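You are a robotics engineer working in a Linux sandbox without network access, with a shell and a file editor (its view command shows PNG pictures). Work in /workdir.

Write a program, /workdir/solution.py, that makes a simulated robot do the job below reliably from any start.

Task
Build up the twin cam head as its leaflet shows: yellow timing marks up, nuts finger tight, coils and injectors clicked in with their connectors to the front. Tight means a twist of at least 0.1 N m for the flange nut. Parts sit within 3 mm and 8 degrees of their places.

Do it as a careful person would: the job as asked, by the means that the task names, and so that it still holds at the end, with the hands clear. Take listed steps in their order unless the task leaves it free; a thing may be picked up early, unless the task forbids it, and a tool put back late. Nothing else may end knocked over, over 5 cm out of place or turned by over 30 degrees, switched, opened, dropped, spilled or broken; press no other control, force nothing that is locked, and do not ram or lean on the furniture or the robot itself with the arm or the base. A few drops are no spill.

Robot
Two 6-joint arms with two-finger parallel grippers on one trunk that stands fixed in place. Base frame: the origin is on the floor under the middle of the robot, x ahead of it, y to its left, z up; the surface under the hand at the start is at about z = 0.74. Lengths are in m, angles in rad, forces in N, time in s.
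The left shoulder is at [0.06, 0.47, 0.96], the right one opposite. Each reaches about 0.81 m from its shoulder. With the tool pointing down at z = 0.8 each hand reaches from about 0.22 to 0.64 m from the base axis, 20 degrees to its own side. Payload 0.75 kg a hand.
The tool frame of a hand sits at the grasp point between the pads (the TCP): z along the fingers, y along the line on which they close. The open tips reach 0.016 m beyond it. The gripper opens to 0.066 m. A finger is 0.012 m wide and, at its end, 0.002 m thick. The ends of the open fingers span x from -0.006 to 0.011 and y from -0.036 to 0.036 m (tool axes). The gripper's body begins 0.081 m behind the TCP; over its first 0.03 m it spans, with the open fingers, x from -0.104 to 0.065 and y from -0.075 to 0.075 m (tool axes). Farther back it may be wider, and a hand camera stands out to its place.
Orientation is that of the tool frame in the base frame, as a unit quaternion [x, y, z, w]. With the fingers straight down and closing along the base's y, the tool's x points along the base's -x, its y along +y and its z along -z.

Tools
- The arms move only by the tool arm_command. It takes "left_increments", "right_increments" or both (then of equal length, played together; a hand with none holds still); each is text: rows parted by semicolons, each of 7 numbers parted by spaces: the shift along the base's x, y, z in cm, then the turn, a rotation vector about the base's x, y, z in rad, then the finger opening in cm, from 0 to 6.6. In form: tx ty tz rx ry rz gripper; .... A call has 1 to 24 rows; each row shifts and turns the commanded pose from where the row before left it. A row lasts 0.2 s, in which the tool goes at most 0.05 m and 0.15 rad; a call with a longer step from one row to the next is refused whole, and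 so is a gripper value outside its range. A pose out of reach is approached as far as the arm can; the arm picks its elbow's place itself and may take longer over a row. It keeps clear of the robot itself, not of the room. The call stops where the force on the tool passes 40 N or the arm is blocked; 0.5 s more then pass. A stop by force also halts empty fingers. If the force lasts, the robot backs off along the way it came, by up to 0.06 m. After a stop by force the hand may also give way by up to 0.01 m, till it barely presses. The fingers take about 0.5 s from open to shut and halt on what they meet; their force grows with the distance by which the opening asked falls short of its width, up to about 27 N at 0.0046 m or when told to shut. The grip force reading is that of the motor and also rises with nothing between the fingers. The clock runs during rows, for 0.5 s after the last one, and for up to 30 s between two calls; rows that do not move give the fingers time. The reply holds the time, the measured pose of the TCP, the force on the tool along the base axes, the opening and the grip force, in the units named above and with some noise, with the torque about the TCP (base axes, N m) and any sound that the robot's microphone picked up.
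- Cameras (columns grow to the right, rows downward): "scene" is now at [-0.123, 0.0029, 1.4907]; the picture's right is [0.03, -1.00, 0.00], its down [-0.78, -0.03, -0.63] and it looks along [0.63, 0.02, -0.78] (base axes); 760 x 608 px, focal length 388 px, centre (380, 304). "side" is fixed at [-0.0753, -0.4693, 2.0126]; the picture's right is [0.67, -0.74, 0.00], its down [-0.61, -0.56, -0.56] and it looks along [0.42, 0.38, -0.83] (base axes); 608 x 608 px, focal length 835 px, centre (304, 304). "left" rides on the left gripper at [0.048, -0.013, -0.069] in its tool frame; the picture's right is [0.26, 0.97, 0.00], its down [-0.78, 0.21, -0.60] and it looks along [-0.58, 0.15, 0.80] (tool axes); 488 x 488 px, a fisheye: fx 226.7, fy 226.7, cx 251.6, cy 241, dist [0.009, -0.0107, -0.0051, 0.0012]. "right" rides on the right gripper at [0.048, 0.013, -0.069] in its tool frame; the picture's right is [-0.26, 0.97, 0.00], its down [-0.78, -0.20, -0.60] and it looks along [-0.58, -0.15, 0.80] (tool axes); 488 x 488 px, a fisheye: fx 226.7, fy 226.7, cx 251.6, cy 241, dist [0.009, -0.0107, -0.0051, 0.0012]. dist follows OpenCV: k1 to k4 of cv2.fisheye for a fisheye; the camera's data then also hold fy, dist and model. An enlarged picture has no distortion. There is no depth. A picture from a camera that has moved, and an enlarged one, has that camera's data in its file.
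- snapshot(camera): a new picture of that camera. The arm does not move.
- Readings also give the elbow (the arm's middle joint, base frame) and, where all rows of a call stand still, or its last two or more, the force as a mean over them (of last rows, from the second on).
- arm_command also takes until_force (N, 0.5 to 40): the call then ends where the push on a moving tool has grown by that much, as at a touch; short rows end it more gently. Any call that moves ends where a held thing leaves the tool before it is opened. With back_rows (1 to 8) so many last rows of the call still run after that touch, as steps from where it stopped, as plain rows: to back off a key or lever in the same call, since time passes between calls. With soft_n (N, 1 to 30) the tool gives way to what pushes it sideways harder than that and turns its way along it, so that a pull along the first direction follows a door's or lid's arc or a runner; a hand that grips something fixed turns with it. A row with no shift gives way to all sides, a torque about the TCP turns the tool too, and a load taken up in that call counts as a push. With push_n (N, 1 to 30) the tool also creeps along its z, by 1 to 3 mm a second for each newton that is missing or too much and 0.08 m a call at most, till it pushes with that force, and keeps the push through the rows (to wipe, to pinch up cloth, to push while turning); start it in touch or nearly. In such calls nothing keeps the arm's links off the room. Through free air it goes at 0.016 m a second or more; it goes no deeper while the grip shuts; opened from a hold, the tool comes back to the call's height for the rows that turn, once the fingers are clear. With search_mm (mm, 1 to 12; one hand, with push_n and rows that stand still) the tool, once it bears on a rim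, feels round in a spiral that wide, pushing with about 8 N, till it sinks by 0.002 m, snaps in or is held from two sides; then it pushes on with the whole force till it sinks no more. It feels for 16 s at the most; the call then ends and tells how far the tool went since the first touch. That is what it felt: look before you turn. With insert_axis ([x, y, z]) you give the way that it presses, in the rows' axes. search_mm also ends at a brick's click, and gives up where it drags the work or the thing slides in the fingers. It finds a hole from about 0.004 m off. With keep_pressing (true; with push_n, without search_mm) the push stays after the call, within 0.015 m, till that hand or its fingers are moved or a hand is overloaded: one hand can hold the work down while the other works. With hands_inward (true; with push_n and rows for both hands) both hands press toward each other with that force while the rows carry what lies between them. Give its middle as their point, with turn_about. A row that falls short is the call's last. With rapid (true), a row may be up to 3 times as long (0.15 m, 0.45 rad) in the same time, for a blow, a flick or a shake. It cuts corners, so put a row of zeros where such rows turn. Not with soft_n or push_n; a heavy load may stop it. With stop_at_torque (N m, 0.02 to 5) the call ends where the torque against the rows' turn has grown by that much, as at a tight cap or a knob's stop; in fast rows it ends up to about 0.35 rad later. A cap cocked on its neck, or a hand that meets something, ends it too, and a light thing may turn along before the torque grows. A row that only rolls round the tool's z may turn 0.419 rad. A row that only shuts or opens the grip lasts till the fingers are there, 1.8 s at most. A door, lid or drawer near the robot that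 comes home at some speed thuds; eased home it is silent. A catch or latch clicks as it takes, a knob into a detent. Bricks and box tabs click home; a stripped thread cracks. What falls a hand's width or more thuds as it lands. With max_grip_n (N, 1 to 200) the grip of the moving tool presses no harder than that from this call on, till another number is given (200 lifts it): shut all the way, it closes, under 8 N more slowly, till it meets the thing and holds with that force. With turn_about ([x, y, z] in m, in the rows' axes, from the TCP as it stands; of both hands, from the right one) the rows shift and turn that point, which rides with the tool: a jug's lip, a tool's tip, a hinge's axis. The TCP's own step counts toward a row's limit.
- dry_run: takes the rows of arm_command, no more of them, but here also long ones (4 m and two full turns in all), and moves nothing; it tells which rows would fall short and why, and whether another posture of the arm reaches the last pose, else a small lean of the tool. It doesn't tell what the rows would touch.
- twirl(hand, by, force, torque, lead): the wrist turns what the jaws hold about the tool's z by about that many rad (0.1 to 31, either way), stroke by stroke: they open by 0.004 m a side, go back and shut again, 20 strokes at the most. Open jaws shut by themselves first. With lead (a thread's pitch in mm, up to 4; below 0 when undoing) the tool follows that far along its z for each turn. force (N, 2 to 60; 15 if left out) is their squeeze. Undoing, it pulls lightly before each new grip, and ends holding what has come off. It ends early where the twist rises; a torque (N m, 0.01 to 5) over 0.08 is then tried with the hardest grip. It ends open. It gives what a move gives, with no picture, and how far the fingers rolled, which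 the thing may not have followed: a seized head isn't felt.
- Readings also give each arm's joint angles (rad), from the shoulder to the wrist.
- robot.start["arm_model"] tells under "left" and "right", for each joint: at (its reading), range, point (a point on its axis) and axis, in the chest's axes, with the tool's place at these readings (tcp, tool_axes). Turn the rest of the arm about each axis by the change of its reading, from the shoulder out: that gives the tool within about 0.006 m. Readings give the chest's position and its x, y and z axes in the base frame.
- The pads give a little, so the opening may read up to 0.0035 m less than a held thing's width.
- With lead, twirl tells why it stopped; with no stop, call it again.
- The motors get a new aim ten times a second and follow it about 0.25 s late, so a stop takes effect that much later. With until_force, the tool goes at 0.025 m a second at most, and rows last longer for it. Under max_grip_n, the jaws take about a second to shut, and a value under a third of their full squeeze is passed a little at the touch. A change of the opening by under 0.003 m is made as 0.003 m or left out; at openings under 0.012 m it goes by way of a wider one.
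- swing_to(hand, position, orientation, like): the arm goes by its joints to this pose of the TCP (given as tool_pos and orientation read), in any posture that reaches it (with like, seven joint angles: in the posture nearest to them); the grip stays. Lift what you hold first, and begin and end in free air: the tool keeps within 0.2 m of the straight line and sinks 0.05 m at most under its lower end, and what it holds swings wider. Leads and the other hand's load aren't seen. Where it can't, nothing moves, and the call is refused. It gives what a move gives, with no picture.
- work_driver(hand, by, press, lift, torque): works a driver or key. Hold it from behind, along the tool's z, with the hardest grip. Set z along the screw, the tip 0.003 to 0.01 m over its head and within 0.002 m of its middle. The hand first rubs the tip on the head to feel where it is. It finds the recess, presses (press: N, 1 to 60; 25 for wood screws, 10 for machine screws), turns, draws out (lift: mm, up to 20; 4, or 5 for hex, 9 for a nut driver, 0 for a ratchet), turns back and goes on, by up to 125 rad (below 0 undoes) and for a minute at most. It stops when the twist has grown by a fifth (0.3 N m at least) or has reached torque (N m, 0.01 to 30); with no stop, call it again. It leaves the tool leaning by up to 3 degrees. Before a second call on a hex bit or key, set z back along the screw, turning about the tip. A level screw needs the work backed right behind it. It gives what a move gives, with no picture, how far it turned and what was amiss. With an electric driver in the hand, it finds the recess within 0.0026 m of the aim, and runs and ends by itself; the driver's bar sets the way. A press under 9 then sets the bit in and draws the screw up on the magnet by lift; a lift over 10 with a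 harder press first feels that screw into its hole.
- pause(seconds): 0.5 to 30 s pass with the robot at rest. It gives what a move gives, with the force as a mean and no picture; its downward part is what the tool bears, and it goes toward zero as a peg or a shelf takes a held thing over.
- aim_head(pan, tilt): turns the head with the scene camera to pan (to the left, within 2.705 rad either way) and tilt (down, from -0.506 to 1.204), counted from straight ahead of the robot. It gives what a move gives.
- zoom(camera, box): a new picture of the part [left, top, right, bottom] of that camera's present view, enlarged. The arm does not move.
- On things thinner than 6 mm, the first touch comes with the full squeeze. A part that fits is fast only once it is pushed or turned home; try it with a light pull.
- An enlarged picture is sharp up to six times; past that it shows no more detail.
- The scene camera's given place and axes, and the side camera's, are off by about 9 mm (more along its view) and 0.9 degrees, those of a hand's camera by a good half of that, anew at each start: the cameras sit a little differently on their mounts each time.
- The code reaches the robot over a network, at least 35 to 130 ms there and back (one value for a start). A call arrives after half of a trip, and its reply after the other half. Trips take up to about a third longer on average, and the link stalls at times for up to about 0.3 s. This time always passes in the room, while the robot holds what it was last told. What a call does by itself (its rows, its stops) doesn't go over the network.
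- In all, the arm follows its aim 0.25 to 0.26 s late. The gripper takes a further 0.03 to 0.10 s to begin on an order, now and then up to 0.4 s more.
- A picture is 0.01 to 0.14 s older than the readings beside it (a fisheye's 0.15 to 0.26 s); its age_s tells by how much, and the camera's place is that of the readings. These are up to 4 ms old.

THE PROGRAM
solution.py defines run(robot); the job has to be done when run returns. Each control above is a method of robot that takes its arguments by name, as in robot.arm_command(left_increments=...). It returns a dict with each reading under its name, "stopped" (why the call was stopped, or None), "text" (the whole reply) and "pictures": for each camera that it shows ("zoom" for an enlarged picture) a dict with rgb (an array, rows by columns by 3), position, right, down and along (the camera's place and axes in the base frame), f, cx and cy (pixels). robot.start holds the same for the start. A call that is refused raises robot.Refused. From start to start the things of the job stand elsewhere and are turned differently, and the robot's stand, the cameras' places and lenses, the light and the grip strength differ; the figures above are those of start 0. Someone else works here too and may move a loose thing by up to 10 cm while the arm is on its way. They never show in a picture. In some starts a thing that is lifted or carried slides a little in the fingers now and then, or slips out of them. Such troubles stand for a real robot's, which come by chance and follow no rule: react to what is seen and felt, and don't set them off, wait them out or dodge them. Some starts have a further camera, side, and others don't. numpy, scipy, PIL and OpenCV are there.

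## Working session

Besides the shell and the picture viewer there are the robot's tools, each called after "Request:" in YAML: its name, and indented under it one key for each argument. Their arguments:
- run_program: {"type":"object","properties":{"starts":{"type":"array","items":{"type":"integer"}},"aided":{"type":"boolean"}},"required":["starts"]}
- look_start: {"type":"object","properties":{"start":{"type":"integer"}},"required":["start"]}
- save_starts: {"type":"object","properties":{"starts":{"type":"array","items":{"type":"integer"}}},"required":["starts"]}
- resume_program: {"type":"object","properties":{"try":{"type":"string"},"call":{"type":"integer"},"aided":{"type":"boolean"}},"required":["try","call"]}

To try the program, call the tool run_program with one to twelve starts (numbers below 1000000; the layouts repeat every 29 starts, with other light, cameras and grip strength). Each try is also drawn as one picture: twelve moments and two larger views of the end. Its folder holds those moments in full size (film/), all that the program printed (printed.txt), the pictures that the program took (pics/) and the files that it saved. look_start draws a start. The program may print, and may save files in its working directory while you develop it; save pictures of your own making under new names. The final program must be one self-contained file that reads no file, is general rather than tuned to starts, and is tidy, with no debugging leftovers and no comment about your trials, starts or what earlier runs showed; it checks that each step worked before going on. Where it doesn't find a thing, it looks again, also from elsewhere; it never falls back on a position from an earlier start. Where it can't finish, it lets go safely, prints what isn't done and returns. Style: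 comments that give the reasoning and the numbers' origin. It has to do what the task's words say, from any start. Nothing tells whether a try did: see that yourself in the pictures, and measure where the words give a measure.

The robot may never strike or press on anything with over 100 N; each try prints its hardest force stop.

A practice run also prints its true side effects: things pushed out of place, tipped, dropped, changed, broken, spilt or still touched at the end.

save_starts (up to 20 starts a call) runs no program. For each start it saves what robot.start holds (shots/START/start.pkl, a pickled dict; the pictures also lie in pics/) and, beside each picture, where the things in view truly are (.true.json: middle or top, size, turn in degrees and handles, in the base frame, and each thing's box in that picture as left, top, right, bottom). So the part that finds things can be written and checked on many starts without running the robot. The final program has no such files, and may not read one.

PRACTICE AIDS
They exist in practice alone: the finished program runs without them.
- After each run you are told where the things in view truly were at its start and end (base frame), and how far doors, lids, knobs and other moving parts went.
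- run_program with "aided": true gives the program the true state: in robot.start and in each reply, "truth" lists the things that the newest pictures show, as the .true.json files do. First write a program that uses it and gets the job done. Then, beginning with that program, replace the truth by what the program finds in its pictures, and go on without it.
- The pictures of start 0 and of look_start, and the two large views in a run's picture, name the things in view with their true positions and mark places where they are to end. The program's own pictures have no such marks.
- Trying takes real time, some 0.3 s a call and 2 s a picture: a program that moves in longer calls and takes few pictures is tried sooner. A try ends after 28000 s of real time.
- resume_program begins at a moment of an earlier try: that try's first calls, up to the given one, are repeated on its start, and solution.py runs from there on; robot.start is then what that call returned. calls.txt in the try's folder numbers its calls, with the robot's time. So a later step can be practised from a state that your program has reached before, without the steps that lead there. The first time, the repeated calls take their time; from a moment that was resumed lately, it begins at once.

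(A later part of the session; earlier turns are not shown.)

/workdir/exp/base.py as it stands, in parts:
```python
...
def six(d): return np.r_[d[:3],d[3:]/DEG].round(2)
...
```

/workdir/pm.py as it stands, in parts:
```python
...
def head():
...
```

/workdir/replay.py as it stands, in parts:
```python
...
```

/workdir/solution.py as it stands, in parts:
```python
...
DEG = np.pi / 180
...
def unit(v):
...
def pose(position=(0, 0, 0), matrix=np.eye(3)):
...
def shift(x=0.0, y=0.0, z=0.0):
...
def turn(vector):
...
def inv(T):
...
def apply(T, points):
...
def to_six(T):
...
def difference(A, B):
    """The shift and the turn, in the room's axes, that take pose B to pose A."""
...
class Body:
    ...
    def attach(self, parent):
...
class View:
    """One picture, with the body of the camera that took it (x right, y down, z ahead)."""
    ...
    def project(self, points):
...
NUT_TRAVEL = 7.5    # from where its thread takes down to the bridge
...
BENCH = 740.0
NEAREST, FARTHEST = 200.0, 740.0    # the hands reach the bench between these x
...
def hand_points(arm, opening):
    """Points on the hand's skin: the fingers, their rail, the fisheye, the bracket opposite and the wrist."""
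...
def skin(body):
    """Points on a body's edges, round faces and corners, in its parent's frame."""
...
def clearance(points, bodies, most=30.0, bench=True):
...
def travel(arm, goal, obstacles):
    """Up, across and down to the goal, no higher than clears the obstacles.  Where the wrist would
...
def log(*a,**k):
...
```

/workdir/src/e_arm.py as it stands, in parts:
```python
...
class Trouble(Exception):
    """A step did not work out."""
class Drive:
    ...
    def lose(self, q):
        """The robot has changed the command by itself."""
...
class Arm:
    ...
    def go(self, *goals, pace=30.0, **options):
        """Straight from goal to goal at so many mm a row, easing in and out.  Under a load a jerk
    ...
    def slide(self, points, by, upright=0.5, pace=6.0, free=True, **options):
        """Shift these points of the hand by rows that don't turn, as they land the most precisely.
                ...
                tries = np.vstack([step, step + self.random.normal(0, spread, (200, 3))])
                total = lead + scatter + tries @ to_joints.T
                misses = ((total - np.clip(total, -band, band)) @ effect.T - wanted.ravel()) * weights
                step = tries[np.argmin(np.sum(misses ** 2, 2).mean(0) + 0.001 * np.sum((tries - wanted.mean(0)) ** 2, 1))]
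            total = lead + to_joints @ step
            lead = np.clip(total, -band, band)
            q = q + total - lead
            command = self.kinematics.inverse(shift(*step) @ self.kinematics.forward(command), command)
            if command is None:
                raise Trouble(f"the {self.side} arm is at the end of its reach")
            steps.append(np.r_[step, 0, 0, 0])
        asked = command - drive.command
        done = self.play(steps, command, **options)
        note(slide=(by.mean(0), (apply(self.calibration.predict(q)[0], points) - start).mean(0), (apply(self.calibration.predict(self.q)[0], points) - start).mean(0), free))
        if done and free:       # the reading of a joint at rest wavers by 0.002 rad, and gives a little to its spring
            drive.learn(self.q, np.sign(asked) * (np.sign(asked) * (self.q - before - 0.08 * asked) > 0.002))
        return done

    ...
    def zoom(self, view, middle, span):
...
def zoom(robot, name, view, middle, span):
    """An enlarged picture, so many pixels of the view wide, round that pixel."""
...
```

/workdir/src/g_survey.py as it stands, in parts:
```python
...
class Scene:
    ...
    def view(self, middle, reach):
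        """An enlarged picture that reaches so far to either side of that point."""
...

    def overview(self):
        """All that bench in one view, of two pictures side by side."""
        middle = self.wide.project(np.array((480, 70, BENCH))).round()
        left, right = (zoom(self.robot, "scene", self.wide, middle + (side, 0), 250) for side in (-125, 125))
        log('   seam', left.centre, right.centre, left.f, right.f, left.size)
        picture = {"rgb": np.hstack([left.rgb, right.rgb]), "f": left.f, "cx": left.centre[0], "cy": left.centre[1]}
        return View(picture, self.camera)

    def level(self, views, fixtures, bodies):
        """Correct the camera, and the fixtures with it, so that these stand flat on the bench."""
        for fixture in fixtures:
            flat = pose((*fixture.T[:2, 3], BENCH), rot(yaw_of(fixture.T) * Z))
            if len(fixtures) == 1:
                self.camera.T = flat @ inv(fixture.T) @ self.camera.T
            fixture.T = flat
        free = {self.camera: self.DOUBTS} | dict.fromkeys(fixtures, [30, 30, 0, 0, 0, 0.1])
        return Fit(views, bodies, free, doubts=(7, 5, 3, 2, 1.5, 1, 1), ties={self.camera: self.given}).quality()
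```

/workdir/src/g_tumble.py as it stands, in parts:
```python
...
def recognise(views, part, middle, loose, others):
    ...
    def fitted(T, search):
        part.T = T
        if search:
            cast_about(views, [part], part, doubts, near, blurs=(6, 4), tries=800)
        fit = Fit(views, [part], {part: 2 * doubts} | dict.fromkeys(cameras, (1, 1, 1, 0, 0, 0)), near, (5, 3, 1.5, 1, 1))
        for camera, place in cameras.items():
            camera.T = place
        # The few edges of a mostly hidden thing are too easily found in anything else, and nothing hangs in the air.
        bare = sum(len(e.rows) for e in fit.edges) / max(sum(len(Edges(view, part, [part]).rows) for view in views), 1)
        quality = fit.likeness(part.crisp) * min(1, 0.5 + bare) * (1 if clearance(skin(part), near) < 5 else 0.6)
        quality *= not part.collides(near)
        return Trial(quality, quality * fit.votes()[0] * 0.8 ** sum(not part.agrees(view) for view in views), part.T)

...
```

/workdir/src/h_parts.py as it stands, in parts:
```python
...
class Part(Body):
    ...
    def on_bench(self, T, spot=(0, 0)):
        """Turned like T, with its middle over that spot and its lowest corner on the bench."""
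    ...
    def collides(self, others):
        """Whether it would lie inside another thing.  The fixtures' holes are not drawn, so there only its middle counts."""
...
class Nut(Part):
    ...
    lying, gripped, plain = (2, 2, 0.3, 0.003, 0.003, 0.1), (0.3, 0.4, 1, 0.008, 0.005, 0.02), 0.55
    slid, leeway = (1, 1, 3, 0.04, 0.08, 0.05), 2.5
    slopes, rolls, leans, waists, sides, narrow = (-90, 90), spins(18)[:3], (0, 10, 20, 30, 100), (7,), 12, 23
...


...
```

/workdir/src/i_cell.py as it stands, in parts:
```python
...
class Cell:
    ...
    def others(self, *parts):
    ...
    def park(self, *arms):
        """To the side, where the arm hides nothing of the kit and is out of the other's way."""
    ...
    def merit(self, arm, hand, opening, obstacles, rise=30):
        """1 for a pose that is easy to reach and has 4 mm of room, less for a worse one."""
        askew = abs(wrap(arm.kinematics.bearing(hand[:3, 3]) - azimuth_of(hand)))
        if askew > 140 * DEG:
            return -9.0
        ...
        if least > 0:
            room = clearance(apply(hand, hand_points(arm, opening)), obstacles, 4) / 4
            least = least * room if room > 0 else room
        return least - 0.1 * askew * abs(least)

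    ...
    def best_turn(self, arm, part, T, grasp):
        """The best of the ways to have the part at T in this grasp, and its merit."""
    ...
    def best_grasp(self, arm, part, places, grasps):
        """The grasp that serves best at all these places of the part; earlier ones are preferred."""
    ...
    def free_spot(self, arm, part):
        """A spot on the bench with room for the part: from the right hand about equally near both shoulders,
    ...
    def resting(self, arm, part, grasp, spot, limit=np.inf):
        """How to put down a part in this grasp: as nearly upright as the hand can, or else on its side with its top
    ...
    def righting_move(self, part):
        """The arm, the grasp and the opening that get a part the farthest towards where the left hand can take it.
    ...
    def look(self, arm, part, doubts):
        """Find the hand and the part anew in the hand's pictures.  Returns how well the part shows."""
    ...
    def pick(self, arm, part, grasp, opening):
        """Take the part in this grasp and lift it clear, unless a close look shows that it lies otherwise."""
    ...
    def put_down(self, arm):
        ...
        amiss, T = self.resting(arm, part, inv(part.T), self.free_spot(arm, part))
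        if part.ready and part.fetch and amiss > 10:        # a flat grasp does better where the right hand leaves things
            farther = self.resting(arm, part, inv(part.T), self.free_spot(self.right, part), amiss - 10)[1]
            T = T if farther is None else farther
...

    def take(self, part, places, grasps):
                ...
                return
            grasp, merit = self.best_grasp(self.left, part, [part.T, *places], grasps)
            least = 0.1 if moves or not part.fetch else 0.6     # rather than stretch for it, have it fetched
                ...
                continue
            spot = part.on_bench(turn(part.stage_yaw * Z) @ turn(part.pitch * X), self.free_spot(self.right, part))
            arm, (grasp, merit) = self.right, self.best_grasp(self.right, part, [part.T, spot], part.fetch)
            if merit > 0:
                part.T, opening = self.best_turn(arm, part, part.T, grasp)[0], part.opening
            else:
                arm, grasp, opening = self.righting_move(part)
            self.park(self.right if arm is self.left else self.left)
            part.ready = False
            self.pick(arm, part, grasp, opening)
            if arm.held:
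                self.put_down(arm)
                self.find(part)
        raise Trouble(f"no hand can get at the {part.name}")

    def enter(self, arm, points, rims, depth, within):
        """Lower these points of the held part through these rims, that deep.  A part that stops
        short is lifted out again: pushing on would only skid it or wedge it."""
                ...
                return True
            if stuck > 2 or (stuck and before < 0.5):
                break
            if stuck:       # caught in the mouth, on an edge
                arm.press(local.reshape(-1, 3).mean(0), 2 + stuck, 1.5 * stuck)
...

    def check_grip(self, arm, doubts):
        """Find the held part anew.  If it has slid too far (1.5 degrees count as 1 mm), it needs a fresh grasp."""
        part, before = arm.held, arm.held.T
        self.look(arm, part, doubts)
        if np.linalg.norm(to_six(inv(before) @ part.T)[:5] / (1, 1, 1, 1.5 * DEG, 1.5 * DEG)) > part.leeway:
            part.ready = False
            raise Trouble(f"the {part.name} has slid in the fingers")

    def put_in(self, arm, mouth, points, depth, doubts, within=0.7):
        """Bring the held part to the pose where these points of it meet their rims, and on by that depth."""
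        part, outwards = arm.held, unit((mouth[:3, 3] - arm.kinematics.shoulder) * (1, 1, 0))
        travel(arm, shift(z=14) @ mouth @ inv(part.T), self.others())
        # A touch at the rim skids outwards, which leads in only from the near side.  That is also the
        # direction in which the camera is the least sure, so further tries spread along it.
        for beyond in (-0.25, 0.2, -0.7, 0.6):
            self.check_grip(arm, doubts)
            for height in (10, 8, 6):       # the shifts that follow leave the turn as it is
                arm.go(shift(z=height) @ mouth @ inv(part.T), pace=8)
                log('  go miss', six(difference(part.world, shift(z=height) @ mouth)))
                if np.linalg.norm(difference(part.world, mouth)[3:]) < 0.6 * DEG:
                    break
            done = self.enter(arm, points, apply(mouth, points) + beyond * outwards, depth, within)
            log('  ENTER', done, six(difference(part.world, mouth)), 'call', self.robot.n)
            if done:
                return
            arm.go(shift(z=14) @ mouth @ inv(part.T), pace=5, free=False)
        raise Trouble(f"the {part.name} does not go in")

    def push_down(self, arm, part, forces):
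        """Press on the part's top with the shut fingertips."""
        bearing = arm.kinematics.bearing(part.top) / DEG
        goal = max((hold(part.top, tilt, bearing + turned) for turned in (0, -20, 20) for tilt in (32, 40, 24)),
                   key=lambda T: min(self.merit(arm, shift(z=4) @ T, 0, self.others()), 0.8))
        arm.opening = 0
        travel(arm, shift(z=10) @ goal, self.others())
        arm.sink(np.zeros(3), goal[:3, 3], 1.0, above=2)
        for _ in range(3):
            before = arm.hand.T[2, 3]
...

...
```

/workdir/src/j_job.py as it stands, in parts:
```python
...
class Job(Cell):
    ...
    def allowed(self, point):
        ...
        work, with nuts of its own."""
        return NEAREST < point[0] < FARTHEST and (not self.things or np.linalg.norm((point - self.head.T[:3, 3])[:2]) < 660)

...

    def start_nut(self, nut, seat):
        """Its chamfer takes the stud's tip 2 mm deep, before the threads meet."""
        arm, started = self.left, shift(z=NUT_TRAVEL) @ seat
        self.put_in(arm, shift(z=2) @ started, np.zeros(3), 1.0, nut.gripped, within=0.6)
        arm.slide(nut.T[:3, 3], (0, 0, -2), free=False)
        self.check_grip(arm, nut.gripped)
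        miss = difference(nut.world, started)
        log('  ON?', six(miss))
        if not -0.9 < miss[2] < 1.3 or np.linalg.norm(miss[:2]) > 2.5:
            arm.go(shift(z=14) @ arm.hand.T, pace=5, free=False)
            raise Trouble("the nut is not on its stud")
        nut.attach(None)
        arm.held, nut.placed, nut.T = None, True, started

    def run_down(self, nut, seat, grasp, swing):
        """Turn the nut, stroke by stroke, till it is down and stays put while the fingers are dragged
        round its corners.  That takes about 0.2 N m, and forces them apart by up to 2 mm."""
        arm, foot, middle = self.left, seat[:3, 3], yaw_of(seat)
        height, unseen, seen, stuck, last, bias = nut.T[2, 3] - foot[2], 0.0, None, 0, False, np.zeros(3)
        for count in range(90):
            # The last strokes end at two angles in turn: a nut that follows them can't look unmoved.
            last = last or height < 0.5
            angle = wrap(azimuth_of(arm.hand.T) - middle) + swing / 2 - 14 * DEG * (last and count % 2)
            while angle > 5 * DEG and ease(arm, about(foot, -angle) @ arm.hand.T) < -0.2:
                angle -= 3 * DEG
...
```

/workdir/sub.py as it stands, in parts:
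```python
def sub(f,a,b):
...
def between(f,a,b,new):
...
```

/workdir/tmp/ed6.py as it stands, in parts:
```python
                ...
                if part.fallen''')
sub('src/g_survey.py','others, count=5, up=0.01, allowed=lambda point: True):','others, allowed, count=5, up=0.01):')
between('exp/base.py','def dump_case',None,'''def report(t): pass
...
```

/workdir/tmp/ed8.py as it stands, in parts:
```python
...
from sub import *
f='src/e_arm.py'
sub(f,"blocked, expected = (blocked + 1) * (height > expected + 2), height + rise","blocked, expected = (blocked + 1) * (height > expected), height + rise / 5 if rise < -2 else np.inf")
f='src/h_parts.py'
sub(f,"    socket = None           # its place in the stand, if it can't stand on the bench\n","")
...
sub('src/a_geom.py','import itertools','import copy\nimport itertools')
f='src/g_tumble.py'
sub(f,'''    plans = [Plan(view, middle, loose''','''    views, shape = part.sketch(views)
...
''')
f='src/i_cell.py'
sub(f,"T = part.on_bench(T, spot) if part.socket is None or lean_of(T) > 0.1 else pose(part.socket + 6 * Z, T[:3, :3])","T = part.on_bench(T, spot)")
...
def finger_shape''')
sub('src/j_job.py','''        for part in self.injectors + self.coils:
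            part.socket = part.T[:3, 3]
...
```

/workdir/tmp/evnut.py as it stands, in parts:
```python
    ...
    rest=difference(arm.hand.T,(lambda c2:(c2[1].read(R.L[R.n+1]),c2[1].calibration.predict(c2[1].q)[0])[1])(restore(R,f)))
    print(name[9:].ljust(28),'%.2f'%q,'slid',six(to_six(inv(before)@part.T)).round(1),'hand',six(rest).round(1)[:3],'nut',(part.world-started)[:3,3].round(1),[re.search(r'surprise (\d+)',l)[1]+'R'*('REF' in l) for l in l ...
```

View /workdir/tmp/a.jpg

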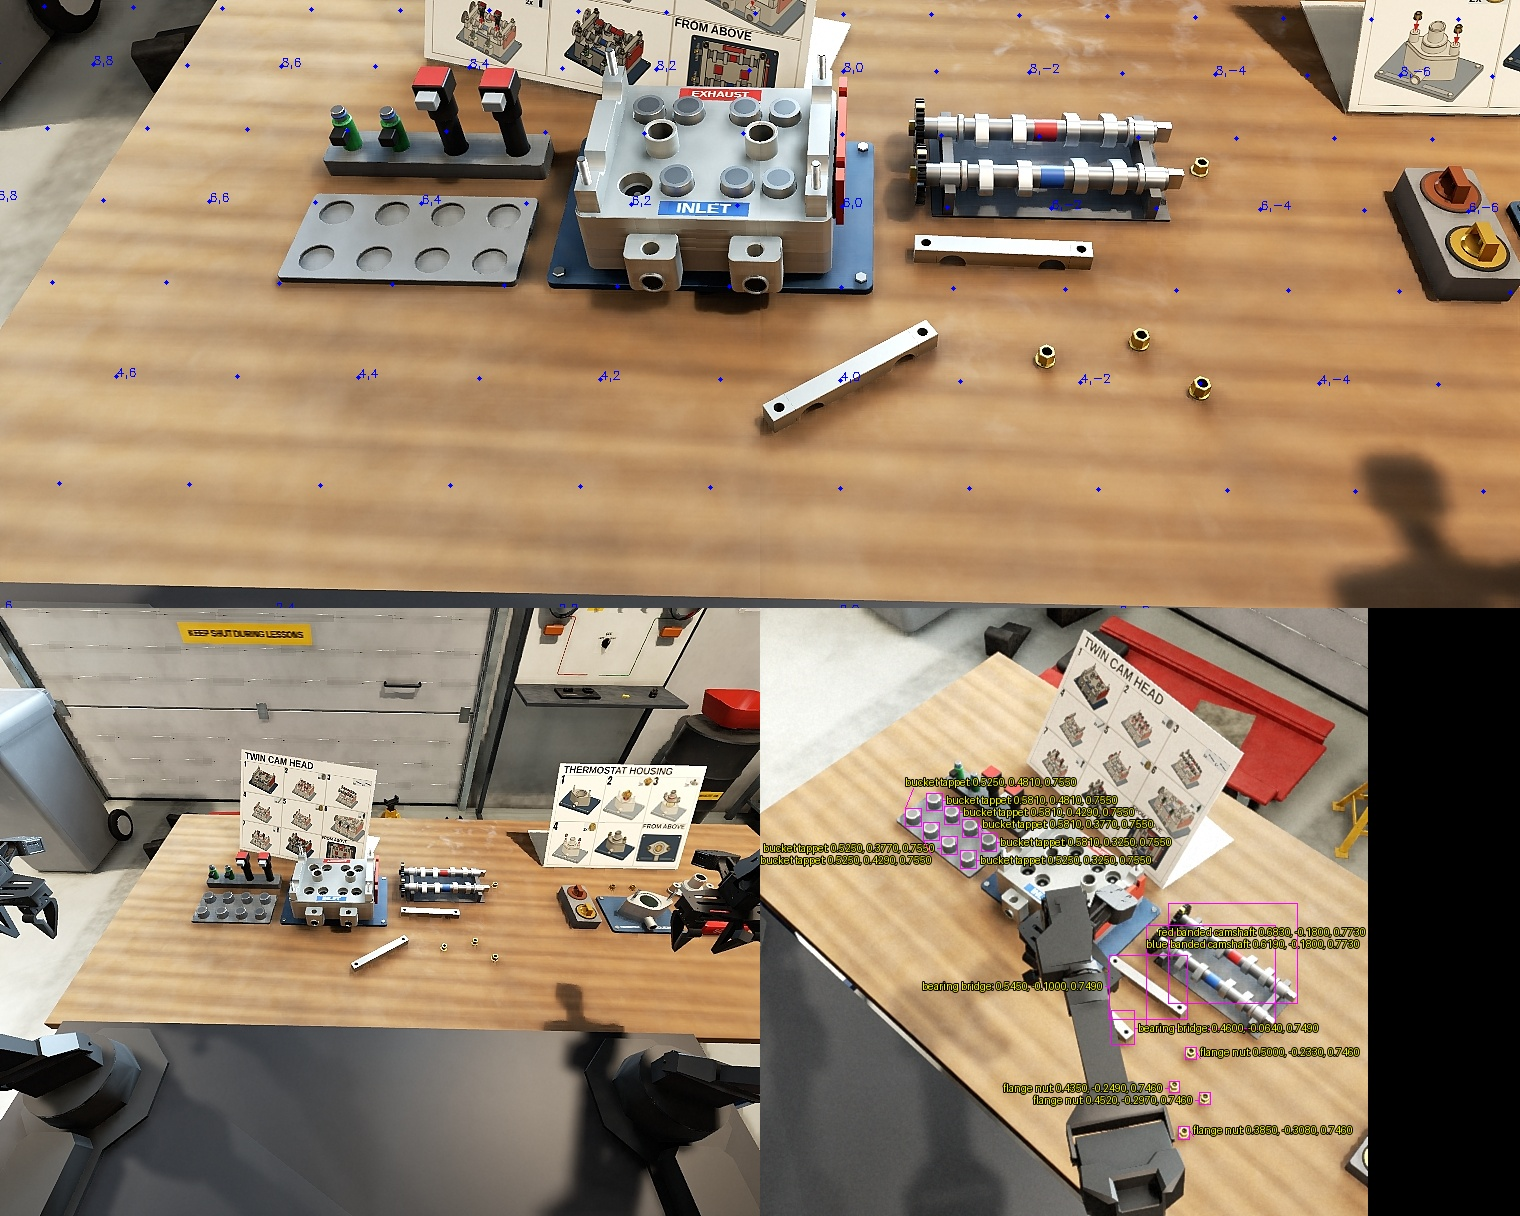

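```bash
cd /workdir && python3 - <<'E'
from sub import *
# overview over the whole width
between('src/g_survey.py','    def overview(self):','    def level(self','''    def overview(self):
        """All the near bench in one view, of three pictures side by side."""
        middle = np.array((self.wide.size[0] / 2, self.wide.project(np.array((480, 70, BENCH)))[1])).round()
        views = [zoom(self.robot, "scene", self.wide, middle + (side, 0), 250) for side in (-250, 0, 250)]
        log('   seam', [v.centre for v in views], [v.f for v in views])
        rgb, (cx, cy) = np.hstack([view.rgb for view in views]), views[0].centre
        return View({"rgb": rgb, "f": views[0].f, "cx": cx, "cy": cy}, self.camera)

''')
sub('src/j_job.py','''        return NEAREST < point[0] < FARTHEST and (not self.things or np.linalg.norm((point - self.head.T[:3, 3])[:2]) < 660)''',
'''        return NEAREST < point[0] < FARTHEST and (not self.things or abs(point[1] - self.head.T[1, 3]) < 650)''')
sub('src/g_tumble.py','''        quality *= not part.collides(near)
''','''        quality *= not part.collides(near) and clearance(skin(part), []) > -5
''')
# overhangs
sub('src/i_cell.py','''        """1 for a pose that is easy to reach and has 4 mm of room, less for a worse one."""''',
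'''        """1 for a pose that is easy to reach and has 4 mm of room, less for a worse one.  The hand comes from above,
        so its body must not end up under anything, such as a sprocket."""''')
sub('src/i_cell.py','''            room = clearance(apply(hand, hand_points(arm, opening)), obstacles, 4) / 4
''','''            points = apply(hand, hand_points(arm, opening))
            low = points[((points - hand[:3, 3]) @ hand[:3, 2] < -75) & (points[:, 2] < BENCH + 130)]
            room = clearance(np.vstack([points, *(low + z * Z for z in (25, 50, 75))]), obstacles, 4) / 4
''')
sub('src/i_cell.py','''        if part.ready and part.fetch and amiss > 10:        # a flat grasp does better where the right hand leaves things
            farther = self.resting(arm, part, inv(part.T), self.free_spot(self.right, part), amiss - 10)[1]''',
'''        if arm is self.left and part.fetch and amiss > 10:      # a flat grasp does better where the right hand leaves things
            farther = self.resting(arm, part, inv(part.T), self.free_spot(self.right, part), min(amiss - 10, 40))[1]''')
between('src/i_cell.py','''            grasp, merit = self.best_grasp(self.left, part, [part.T, *places], grasps)''','''            self.park(self.right if arm is self.left else self.left)''',
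'''            spot = part.on_bench(turn(part.stage_yaw * Z) @ turn(part.pitch * X), self.free_spot(self.right, part))
            fetch, fetch_merit = self.best_grasp(self.right, part, [part.T, spot], part.fetch)
            grasp, merit = self.best_grasp(self.left, part, [part.T, *places], grasps)
            least = 0.1 if moves or not part.fetch else 0.6 if fetch_merit > 0 else 0.3     # rather than stretch for it, have it moved
            if merit > enough and self.best_grasp(self.left, part, [part.T], grasps)[1] > least:
                part.T = self.best_turn(self.left, part, part.T, grasp)[0]
                self.park(self.right)
                part.ready = True
                self.pick(self.left, part, grasp, part.opening)
                continue
            if fetch_merit > 0:
                arm, grasp, opening = self.right, fetch, part.opening
                part.T = self.best_turn(arm, part, part.T, grasp)[0]
            else:
                arm, grasp, opening = self.righting_move(part)
''')
sub('src/e_arm.py','''            if command is None:
                raise Trouble''','''            if command is None:
                drive.lose(self.q)
                raise Trouble''')
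# the nut's start
sub('src/i_cell.py','''            if stuck > 2 or (stuck and before < 0.5):
                break
            if stuck:       # caught in the mouth, on an edge''','''            if stuck > 2 or (stuck and (before < 0.5 or depth < 2)):
                break
            if stuck:       # caught in the mouth, on an edge; from a shallow one this wiggle would throw it off''')
between('src/i_cell.py','    def check_grip(self','    def push_down(self','''    def check_grip(self, arm, doubts):
        """Find the held part anew.  If it has slid too far (2.5 degrees count as 1 mm), it needs a fresh grasp."""
        part, before = arm.held, arm.held.T
        self.look(arm, part, doubts)
        if np.linalg.norm(to_six(inv(before) @ part.T)[:5] / (1, 1, 1, 2.5 * DEG, 2.5 * DEG)) > part.leeway:
            part.ready = False
            raise Trouble(f"the {part.name} has slid in the fingers")

    def line_up(self, arm, mouth, doubts):
        """Get the held part's turn right, a little above that pose.  The shifts that follow leave the turn as it is."""
        part = arm.held
        self.check_grip(arm, doubts)
        for height in (10, 8, 6):
            arm.go(shift(z=height) @ mouth @ inv(part.T), pace=8)
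            log('  go miss', six(difference(part.world, shift(z=height) @ mouth)))
            if np.linalg.norm(difference(part.world, mouth)[3:]) < 0.6 * DEG:
                break

    def aims(self, arm, mouth):
        """By how much to aim off, try by try.  A touch at the rim skids outwards, which leads in only from the near
        side.  That is also the direction in which the camera is the least sure, so further tries spread along it."""
        return np.outer((-0.25, 0.2, -0.7, 0.6), unit((mouth[:3, 3] - arm.kinematics.shoulder) * (1, 1, 0)))

    def put_in(self, arm, mouth, points, depth, doubts, within=0.7):
        """Bring the held part to the pose where these points of it meet their rims, and on by that depth."""
        part = arm.held
        travel(arm, shift(z=14) @ mouth @ inv(part.T), self.others())
        for aside in self.aims(arm, mouth):
            self.line_up(arm, mouth, doubts)
            done = self.enter(arm, points, apply(mouth, points) + aside, depth, within)
            log('  ENTER', done, six(difference(part.world, mouth)), 'call', self.robot.n)
            if done:
                return
            arm.go(shift(z=14) @ mouth @ inv(part.T), pace=5, free=False)
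        raise Trouble(f"the {part.name} does not go in")

''')
between('src/j_job.py','    def start_nut(self','    def run_down(self','''    def start_nut(self, nut, seat):
        """Its chamfer takes the stud's tip 2 mm deep, before the threads meet.  That is too little to feel for
        sure, so a picture decides; from so near it also tells best how to aim anew."""
        arm, started, mouth = self.left, shift(z=NUT_TRAVEL) @ seat, shift(z=NUT_TRAVEL + 2) @ seat
        travel(arm, shift(z=14) @ mouth @ inv(nut.T), self.others())
        self.line_up(arm, mouth, nut.gripped)
        for aside in self.aims(arm, mouth):
            done = self.enter(arm, np.zeros(3), mouth[:3, 3] + aside, 1.0, 0.6)
            log('  ENTER', done, six(difference(nut.world, mouth)), 'call', self.robot.n)
            if done:
                arm.slide(nut.T[:3, 3], (0, 0, -2), free=False)
            self.check_grip(arm, nut.gripped)
            miss = difference(nut.world, started)
            log('  ON?', six(miss))
            if -0.9 < miss[2] < 0.8 + 0.5 * done and np.linalg.norm(miss[:2]) < 1.5 + done:
                nut.attach(None)
                arm.held, nut.placed, nut.T = None, True, started
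                return
            for _ in range(3):
                if (short := 7 - difference(nut.world, mouth)[2]) > 2.5:
                    arm.slide(nut.T[:3, 3], short * Z, upright=1, free=False)
        raise Trouble("the nut does not go on its stud")

''')
sub('src/h_parts.py','slid, leeway = (1, 1, 3, 0.04, 0.08, 0.05), 2.5','slid, leeway = (1, 1, 3, 0.03, 0.04, 0.04), 2.7')
E
./mk.sh exp/base.py exp/full.py && cp solution.py tmp/new.py && export OMP_NUM_THREADS=1 OPENBLAS_NUM_THREADS=1 && python3 tmp/evnut.py /workdir/tmp/new.py '*t50*_0_put_in*' '*t50*_0_start_nut*' '*105_0*' | sed 's/\[ /[/g; s/  */ /g' | cut -c1-80; cat fin.py
```

```text
105_0644_0_put_in_0.58 0.62 slid [1.1 0.3 0.1 -0. -1.8 -0.7] hand [2.8 0.2 -0.2]
105_0655_0_put_in_0.61 0.61 slid [-2. 0.1 -0.6 0.5 -1.1 -0.2] hand [2.6 0.3 -0.2
105_0752_0_put_in_0.64 0.67 slid [0.1 0.2 -0.1 0.1 -1.6 0.4] hand [1.6 -0.2 -0.2
105_0768_0_put_in_0.60 0.54 slid [-1. -0. 0.3 1.3 -3.9 -0.7] hand [4.7 0.9 -0.4]
105_0846_0_put_in_0.63 0.63 slid [0.2 0.2 0.1 -0.2 -1. 1.1] hand [2.2 0.3 -0.2] 
50_0736_0_put_in_0.66 0.66 slid [-0.1 0. 0.1 0. -0.2 -0. ] hand [0.8 -0.4 -0.7] 
50_0748_0_start_nut_0.48 0.48 slid [0. -0.2 -0. 0.1 0.7 0.1] hand [0.1 -0.2 0.6]
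50_0805_0_put_in_0.59 0.59 slid [0. -0. 0.1 -0.3 -0.1 0.2] hand [0.7 -0. -0.6] n
50_0817_0_put_in_0.55 0.55 slid [0.1 -0.1 0.1 0. -0. 0.2] hand [0.8 -0.2 -0.3] n
50_0829_0_start_nut_0.68 0.68 slid [0.8 -0.1 -0.6 -0.8 4.9 -0.5] hand [0.5 0.1 -
50_0897_0_put_in_0.59 0.59 slid [-0. -0. 0.3 -0.2 -0.2 0.2] hand [0.7 -0. -0.6] 
50_0906_0_start_nut_0.64 0.65 slid [0.7 -0.1 -1.3 -0.9 5.4 0. ] hand [0.6 -0.4 -
50_0976_0_put_in_0.59 0.57 slid [-1.3 -0.1 -0.2 -0.5 4.5 0.6] hand [0.5 -0.3 -0.
50_1033_0_put_in_0.59 0.59 slid [-0.1 -0. 0.2 -0.1 -0.2 0.3] hand [0.8 0. -0.5] 
50_1043_0_put_in_0.51 0.54 slid [1.6 0.2 -0.8 -0.8 3.8 -0.4] hand [1.1 -0.2 -0.4
50_1053_0_put_in_0.57 0.57 slid [0. -0.1 0. -0.1 0. -0.3] hand [0.9 -0.2 -0.4] n
50_1065_0_start_nut_0.68 0.70 slid [1.8 -0.1 -0.2 -0.4 2.8 -0.4] hand [0.4 -0.2 
"""Build the final solution.py from src/, without the development calls."""
import ast,glob,re,sys
s=''.join(open(f).read() for f in sorted(glob.glob('/workdir/src/*.py')))
s=''.join(l for l in s.splitlines(True) if '# DEV' not in l).replace('report(f"','print(f"')
def dev(n): return isinstance(n,ast.Expr) and isinstance(n.value,ast.Call) and getattr(n.value.func,'id','') in('log','note','show')
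drop=set()
for n in ast.walk(ast.parse(s)):
    if dev(n) or (isinstance(n,ast.If) and not n.orelse and all(map(dev,n.body))): drop|=set(range(n.lineno,n.end_lineno+1))
s=''.join(l for k,l in enumerate(s.splitlines(True),1) if k not in drop)
for a,b in [("amiss, T = self.resting(arm, part, inv(part.T)","_, T = self.resting(arm, part, inv(part.T)"),("q = self.scene.level(","self.scene.level("),("                before = arm.hand.T\n                fit = sight","                fit = sight"),
            ("obstacles, believed, hand = arm.fingers + self.others(), part.T, arm.hand.T","obstacles, believed = arm.fingers + self.others(), part.T"),
            ('        self.force = np.array(reply[side + "_force"], float)\n','')]:
    assert s.count(a)==1,a; s=s.replace(a,b)
open(sys.argv[1] if sys.argv[1:] else '/workdir/solution.py','w').write(s)
# checks
t=ast.parse(s); import builtins,collections
loads=collections.Counter(n.id for n in ast.walk(t) if isinstance(n,ast.Name) and isinstance(n.ctx,ast.Load))
attrs=collections.Counter(n.attr for n in ast.walk(t) if isinstance(n,ast.Attribute) and isinstance(n.ctx,ast.Load))
stores={n.id for n in ast.walk(t) if isinstance(n,ast.Name) and not isinstance(n.ctx,ast.Load)}|{n.name for n in ast.walk(t) if isinstance(n,(ast.FunctionDef,ast.ClassDef,ast.ExceptHandler))}|{n.arg for n in ast.walk(t) if isinstance(n,ast.arg)}|{(n.asname or n.name) for n in ast.walk(t) if isinstance(n,ast.alias)}
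print('undefined',[k for k in loads if k not in stores and not hasattr(builtins,k)])
print('never read',[k for k in stores if k and not loads[k] and not attrs[k] and k not in('_','run','__init__')])
print('attr never read',{n.attr for n in ast.walk(t) if isinstance(n,ast.Attribute) and not attrs[n.attr]})
for f in ast.walk(t):
    if isinstance(f,ast.FunctionDef):
        L={n.id for n in ast.walk(f) if isinstance(n,ast.Name) and isinstance(n.ctx,ast.Load)}
        S={n.id for n in ast.walk(f) if isinstance(n,ast.Name) and isinstance(n.ctx,ast.Store)}|{a.arg for a in f.args.args}
        if S-L-{'_','self'}: print(' unused in',f.name,S-L-{'_','self'})
print(len(s.splitlines()),'lines; longest',max(map(len,s.splitlines())),'over 130:',sum(len(l)>130 for l in s.splitlines()),'over 120:',sum(len(l)>120 for l in s.splitlines()))
```

```bash
cd /workdir && grep -B11 'nut has slid' runs/077_start25/log.txt | tr '\n' '~' | sed 's/~ *guess [0-9]//g' | tr '~' '\n' | cut -c1-170; ls runs/077_start25 runs/075* runs/074* 2>/dev/null | head -60; ls runs/073_start25/pics | wc -l
```

```text
 strokes (np.float64(0.9464999999999999), 32) 105.0
 grasp nut left merit inf tool [ 0.53  0.   -0.85] [4.54 0.   6.62]
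   sighted left 0 0.69 found 578 surprise 2 [-0.12  0.01  0.08  0.02  0.19 -0.17]  0.29 0.44 0.47 0.58 0.49 0.86
  [v001]  look nut marks 0.67 part 0.86 0.81 [ -5.39   0.19   2.53  -0.95  -1.15 -10.19] hand [-0.18  0.09  0.17 -0.11 -0.06 -0.05]
TROUBLE the nut has slid in the fingers
runs/077_start25:
calls.txt
ck_case769.pkl
ck_s13.pkl
film
film.png
log.pkl
log.txt
printed.txt
site778.pkl
solution.py
v001_nut.jpg
v002_nut.jpg
v003_spot_injector.jpg
v004_spot_injector.jpg
v005_spot_coil.jpg
v006_spot_coil.jpg
v007_spot_nut.jpg
v008_spot_nut.jpg
v009_find_nut.jpg
v010_trouble.jpg
v011_nut.jpg
v012_nut.jpg
v013_nut.jpg
v014_nut.jpg
v015_nut.jpg
v016_nut.jpg
v017_nut.jpg
v018_nut.jpg
v019_nut.jpg
v020_nut.jpg
v021_nut.jpg
v022_nut.jpg
v023_nut.jpg
v024_nut.jpg
v025_nut.jpg
v026_nut.jpg
v027_end.jpg
564
```

```bash
cd /workdir && python3 - <<'E'
from sub import *
sub('src/h_parts.py','slid, leeway = (1, 1, 3, 0.03, 0.04, 0.04), 2.7','slid, leeway = (1, 1, 3, 0.015, 0.012, 0.05), 2.7')
sub('fin.py','''("amiss, T = self.resting(arm, part, inv(part.T)","_, T = self.resting(arm, part, inv(part.T)"),''','')
E
./mk.sh exp/base.py exp/full.py && cp solution.py tmp/new.py && export OMP_NUM_THREADS=1 OPENBLAS_NUM_THREADS=1 && python3 tmp/evnut.py /workdir/tmp/new.py '*t50*_0_put_in*' '*t50*_0_start_nut*' '*105_0*' '*t44*_0_put_in*' '*t44*_0_start_nut*' | sed 's/\[ /[/g; s/  */ /g; s/hand .*nut/nut/' ; python3 fin.py /workdir/tmp/fin.py; cat exp/r2.py exp/r3.py; for s in 83 53 50; do grep -n -B7 -A2 "STOPPED" runs/078_start$s/log.txt | grep -v -E "guess|sighted" | cut -c1-200; done
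```

```text
105_0644_0_put_in_0.58 0.55 slid [-0. 0.1 0.2 -0.1 -0.2 -0.3] nut [2.3 2.2 14.9] ['36']
105_0655_0_put_in_0.61 0.65 slid [-2. 0.1 -0.6 0.3 -0.5 -0.2] nut [6.4 4.3 24.5] ['124R']
105_0752_0_put_in_0.64 0.58 slid [-2.5 -0.2 0.4 0. 0.7 -0.3] nut [-0.3 4.6 10.7] ['14']
105_0768_0_put_in_0.60 0.52 slid [-0.4 0.1 0. 1.2 -2.5 -1.1] nut [4.6 0.2 21.8] ['46']
105_0846_0_put_in_0.63 0.63 slid [0.2 0.2 0.1 -0.2 -1. 1.1] nut [2.7 2.4 8. ] ['26']
44_1646_0_put_in_0.76 0.76 slid [-0.1 0.2 0.3 -0. -0.2 -0. ] nut [2.2 -0.2 14.6] ['2']
44_1659_0_put_in_0.77 0.77 slid [-0. -0. 0. -0. -0.1 -0.2] nut [-0.4 0.9 11.9] ['2']
44_1722_0_put_in_0.76 0.76 slid [-0.1 0.1 0.2 -0. -0.2 0.2] nut [-0.4 1.1 16.6] ['2']
44_1739_0_put_in_0.72 0.72 slid [0. -0.2 -1.5 0.2 -0. 0.2] nut [0.1 0.1 15.3] ['2']
44_1755_0_put_in_0.79 0.79 slid [0.8 0.3 -0.5 0.4 -1.7 0.2] nut [1.1 -0.7 14.7] ['3']
44_1770_0_start_nut_0.76 0.76 slid [1.6 -0. -0.6 0.5 -0.6 -1.8] nut [0.4 -0.2 0.2] ['1']
50_0736_0_put_in_0.66 0.66 slid [-0.1 0. 0.1 0. -0.2 -0. ] nut [-0.6 0.1 12.4] ['5']
50_0748_0_start_nut_0.48 0.42 slid [0. -0.1 -0. -0. 0.1 0.2] nut [ 4.9 20.7 -28.3] ['11']
50_0805_0_put_in_0.59 0.59 slid [0. -0. 0.1 -0.3 -0.1 0.2] nut [1.2 1.3 9.7] ['1']
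50_0817_0_put_in_0.55 0.55 slid [0.1 -0.1 0.1 0. -0. 0.2] nut [0. 0.1 13.2] ['2']
50_0829_0_start_nut_0.68 0.58 slid [0.3 -0.1 -0.1 -0.1 0.2 -0. ] nut [-0.1 0.3 0.1] ['8']
50_0897_0_put_in_0.59 0.59 slid [-0. -0. 0.3 -0.2 -0.2 0.2] nut [-0.9 2.9 9.5] ['2']
50_0906_0_start_nut_0.64 0.59 slid [0.3 -0.2 -0.7 -0.1 0.2 0. ] nut [-0.2 0.2 0.1] ['7']
50_0976_0_put_in_0.59 0.52 slid [0.6 0.1 0. 0. 0.3 0.3] nut [3.2 -0.1 14.7] ['2']
50_1033_0_put_in_0.59 0.59 slid [-0.1 -0. 0.2 -0.1 -0.2 0.3] nut [1.1 -0.1 16.2] ['2']
50_1043_0_put_in_0.51 0.57 slid [0.6 0.2 -0.4 0.6 1.6 0.5] nut [1.7 -1.3 20.4] ['2']
50_1053_0_put_in_0.57 0.57 slid [0. -0.1 0. -0.1 0. -0.3] nut [-2. 1.4 6.5] ['5']
50_1065_0_start_nut_0.68 0.62 slid [2.5 0. -0.3 -0.3 1.9 -0.6] nut [2.2 -1. -0.3] ['8']
undefined []
never read []
attr never read set()
 unused in agrees {'view'}
 unused in keel {'grasp'}
 unused in keel {'grasp'}
2565 lines; longest 135 over 130: 1 over 120: 39
def experiment(robot):
    c=restore(robot,'/workdir/runs/071_start18/ck_s11.pkl'); whole(c,12,19)
def experiment(robot):
    c=restore(robot,'/workdir/runs/076_start25/ck_s12.pkl'); CELL[0]=c; step,nut,seat=c.steps()[13]
    for a in (c.left,c.right): a.read(robot.start); a.drive.lose(a.q)
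    a=c.left; nut.home=nut.T; nut.parent=a.hand; nut.T=inv(nut_grasp(34)); a.held=nut; nut.ready=True; a.opening=0
    try: step(nut,seat)
    except Trouble as t: log('TROUBLE',t); print(t)
    whole(c,13,13)
371- grasp camshaft left merit 0.54 tool [ 0.47  0.   -0.88] [ 3.29  2.   -6.18]
374-  [v040]  look camshaft marks 0.77 part 0.76 0.76 [ 0.01 -0.19  0.09 -0.01  1.02 -0.02] hand [-0.03  0.06  0.03 -0.04 -0.03 -0.01]
375-  at [ 0.15 -0.43 -0.28  0.19  0.24  0.6 ]
376-  grip 20.4 [ 0.38 -0.16 -0.13  0.33  0.19  0.54] 32.0
377-  lifted [ 4.81  5.72 11.2   1.33  0.04  1.73] [  7.  -19.  -22.6] t 813.8 call 450
378:   STOPPED stopped in row 7 (left hand): the force on the tool passed its limit at 40 N (the readings are from after the stop); the commanded pose is now the measured one [ 1.1 -1.4 -4.4]
379-TROUBLE the left arm was stopped on its way 
380-===== fit_camshaft [ 45.   0. 110.] attempt 1 t 817.0 call 451
381- grasp camshaft left merit 0.90 tool [ 0.64  0.   -0.77] [ 4.5   2.   -5.36]
382:   STOPPED stopped in row 6 (left hand): the force on the tool passed its limit at 40 N (the readings are from after the stop); the commanded pose is now the measured one [ 0.3  3.7 -4.6]
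383-TROUBLE the left arm was stopped on its way 
384-===== fit_camshaft [ 45.   0. 110.] attempt 2 t 820.0 call 452
579- grasp nut right merit -1.04 tool [ 0.  0. -1.] [0.  0.  5.5]
580- righting nut left -2 360 203 merit 0.64 tool [-0.53  0.   -0.85] closing [ 0.01  1.   -0.  ] at [-0.   -0.86  5.62] lean 0
584-  [v064]  look nut marks 0.77 part 0.73 0.68 [ 0.05 -0.75 -0.09  0.11  0.03  0.03] hand [-0.27  0.01  0.99 -0.07  0.23 -0.08]
585-  at [-1.34 -0.24  1.08  0.34  0.35  0.18]
586:   STOPPED stopped in row 1 (left hand): the force on the tool passed its limit at 40 N (the readings are from after the stop); the commanded pose is now the measured one [-3.7  1.5  0.4]
587-  grip 13.7 [-1.4   0.19  1.44  0.04  0.41  0.04] 32.6
588-  lifted [-1.11  0.98 25.07  0.38  0.4   0.13] [ 8.2 -1.3 -4.8] t 1244.8 call 692
1544- put down injector 14 [396.58 340.   803.5 ] lean 0 tool [-0.22  0.79 -0.57]
1547-  [v194]  look injector marks None part 0.77 0.77 [-0.99  1.12  0.01 -3.3  -1.98 -2.03] hand [0. 0. 0. 0. 0. 0.]
1548-   lower [ 0.2   0.97  2.34 -0.46 -0.2   0.44] 1.5
1549-   lower [-0.2   1.19  0.24 -0.35 -0.3   0.49] 3.7
1550-   lower [-0.21  1.19  0.16 -0.29 -0.43  0.56] 7.9
1551:   STOPPED stopped in row 8 (left hand): the force on the tool passed its limit at 40 N (the readings are from after the stop); the commanded pose is now the measured one [ 1.3 -2.6  0.2]
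1552-TROUBLE the left arm was stopped on its way 
1553-===== click_in [-100.   44.  110.] attempt 1 t 3563.7 call 1913
```

```bash
cd /workdir && for x in 067_start122:v088 068_start146:v102 066_start90:v109 068_start129:v072 068_start148:v075 068_start148:v076; do grep -B9 "\[${x#*:}\]" runs/${x%:*}/log.txt | tr '\n' '~' | sed 's/~ *guess [0-9]//g' | tr '~' '\n' | tail -2 | cut -c1-150; done; sed -i "s/for l in lines if 'sighted' in l\])/for l in lines if 'sighted' in l],' '.join(l.split()[-1] for l in lines if 'guess' in l))/" tmp/evnut.py; export OMP_NUM_THREADS=1 OPENBLAS_NUM_THREADS=1 && python3 tmp/evnut.py /workdir/tmp/new.py '*t5*_0_put_in*' '*t5*_0_start_nut*' '*105_0*' | sed 's/\[ /[/g; s/  */ /g; s/hand .*\]//' 
```

```text
   sighted left 0 0.66 found 274 surprise 1 [-0.32  0.18 -0.07  0.03  0.12  0.01]  0.43 0.79
  [v088]  look nut marks 0.63 part 0.77 0.72 [-2.54 -0.38  1.57  0.11  0.68  0.52] hand [ 0.1  -0.09 -0.16 -0.01  0.11 -0.05]
   sighted left 0 0.63 found 300 surprise 1 [-0.24  0.18 -0.    0.03  0.06 -0.01]  0.54 0.70
  [v102]  look nut marks 0.62 part 0.71 0.70 [-3.32 -0.39  1.63  0.14  0.71  0.71] hand [ 0.02 -0.12 -0.06  0.03 -0.02 -0.04]
 put down nut 0 [340.    0.  739.8] lean 0 tool [ 0.02 -0.01 -1.  ] 0.72
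  [v109]  look nut marks None part 0.73 0.74 [ 0.64 -0.13  3.94 -0.09  0.29  0.25] hand [0. 0. 0. 0. 0. 0.]
   sighted left 0 0.70 found 613 surprise 0 [-0.08  0.16  0.    0.04  0.02  0.07]  0.48 0.56
  [v072]  look nut marks 0.69 part 0.58 0.59 [ 1.17  0.26 -2.36 -0.57 -0.73  2.04] hand [-0.02 -0.05 -0.05  0.02 -0.09  0.01]
   sighted left 0 0.73 found 590 surprise 0 [-0.13 -0.19  0.06 -0.    0.08 -0.03]  0.22 0.41
  [v075]  look nut marks 0.69 part 0.46 0.46 [ 2.92 -1.85  2.55 -0.87 -0.3  -2.71] hand [-0.05  0.08  0.02 -0.07 -0.07  0.02]
   sighted left 0 0.72 found 601 surprise 0 [-0.07 -0.04  0.    0.03  0.06  0.07]  0.29 0.51
  [v076]  look nut marks 0.68 part 0.52 0.50 [ 2.36  1.18 -1.56  0.77  0.42  1.81] hand [-0.1   0.02  0.06 -0.01 -0.07  0.01]
105_0644_0_put_in_0.58 0.55 slid [-0. 0.1 0.2 -0.1 -0.2 -0.3]  0.54 0.58 0.58 0.60 0.57 0.50 0.48
105_0655_0_put_in_0.61 0.65 slid [-2. 0.1 -0.6 0.3 -0.5 -0.2]  0.55 0.58 0.61 0.63 0.57 0.55 0.43
105_0752_0_put_in_0.64 0.58 slid [-2.5 -0.2 0.4 0. 0.7 -0.3]  0.55 0.62 0.61 0.60 0.61 0.62 0.52
105_0768_0_put_in_0.60 0.52 slid [-0.4 0.1 0. 1.2 -2.5 -1.1]  0.44 0.53 0.51 0.48 0.39 0.26 0.40
105_0846_0_put_in_0.63 0.63 slid [0.2 0.2 0.1 -0.2 -1. 1.1]  0.51 0.65 0.60 0.59 0.53 0.50 0.53
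50_0736_0_put_in_0.66 0.66 slid [-0.1 0. 0.1 0. -0.2 -0. ]  0.66 0.53 0.50 0.44 0.48 0.48 0.34
50_0748_0_start_nut_0.48 0.42 slid [0. -0.1 -0. -0. 0.1 0.2]  0.34 0.48 0.34 0.32 0.15 0.37 0.00
50_0805_0_put_in_0.59 0.59 slid [0. -0. 0.1 -0.3 -0.1 0.2]  0.58 0.57 0.55 0.53 0.52 0.48 0.44
50_0817_0_put_in_0.55 0.55 slid [0.1 -0.1 0.1 0. -0. 0.2]  0.50 0.51 0.49 0.50 0.48 0.50 0.48
50_0829_0_start_nut_0.68 0.58 slid [0.3 -0.1 -0.1 -0.1 0.2 -0. ]  0.52 0.54 0.55 0.51 0.54 0.51 0.52
50_0897_0_put_in_0.59 0.59 slid [-0. -0. 0.3 -0.2 -0.2 0.2]  0.60 0.52 0.51 0.47 0.50 0.45 0.38
50_0906_0_start_nut_0.64 0.59 slid [0.3 -0.2 -0.7 -0.1 0.2 0. ]  0.59 0.63 0.60 0.50 0.60 0.42 0.43
50_0976_0_put_in_0.59 0.52 slid [0.6 0.1 0. 0. 0.3 0.3]  0.43 0.53 0.53 0.50 0.53 0.48 0.45
50_1033_0_put_in_0.59 0.59 slid [-0.1 -0. 0.2 -0.1 -0.2 0.3]  0.58 0.54 0.55 0.55 0.50 0.48 0.61
50_1043_0_put_in_0.51 0.57 slid [0.6 0.2 -0.4 0.6 1.6 0.5]  0.46 0.53 0.53 0.50 0.37 0.45 0.39
50_1053_0_put_in_0.57 0.57 slid [0. -0.1 0. -0.1 0. -0.3]  0.60 0.59 0.60 0.53 0.49 0.46 0.59
50_1065_0_start_nut_0.68 0.62 slid [2.5 0. -0.3 -0.3 1.9 -0.6]  0.57 0.62 0.60 0.54 0.67 0.40 0.46
55_1213_0_put_in_0.71 0.71 slid [-0. -0. -0.1 -0.1 -0.1 -0.1]  0.67 0.61 0.68 0.66 0.51 0.64 0.50
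55_1229_0_start_nut_0.63 0.63 slid [-0. -0. -0.2 -0.1 -0.2 0.5]  0.65 0.63 0.66 0.65 0.57 0.61 0.54
55_1287_0_put_in_0.69 0.69 slid [-0.2 0. -0. -0.3 -0.2 -0.1]  0.72
55_1298_0_start_nut_0.70 0.73 slid [0.9 -0. -0.3 0.1 -0.1 0.2]  0.55 0.66 0.67 0.64 0.57 0.46 0.51
```

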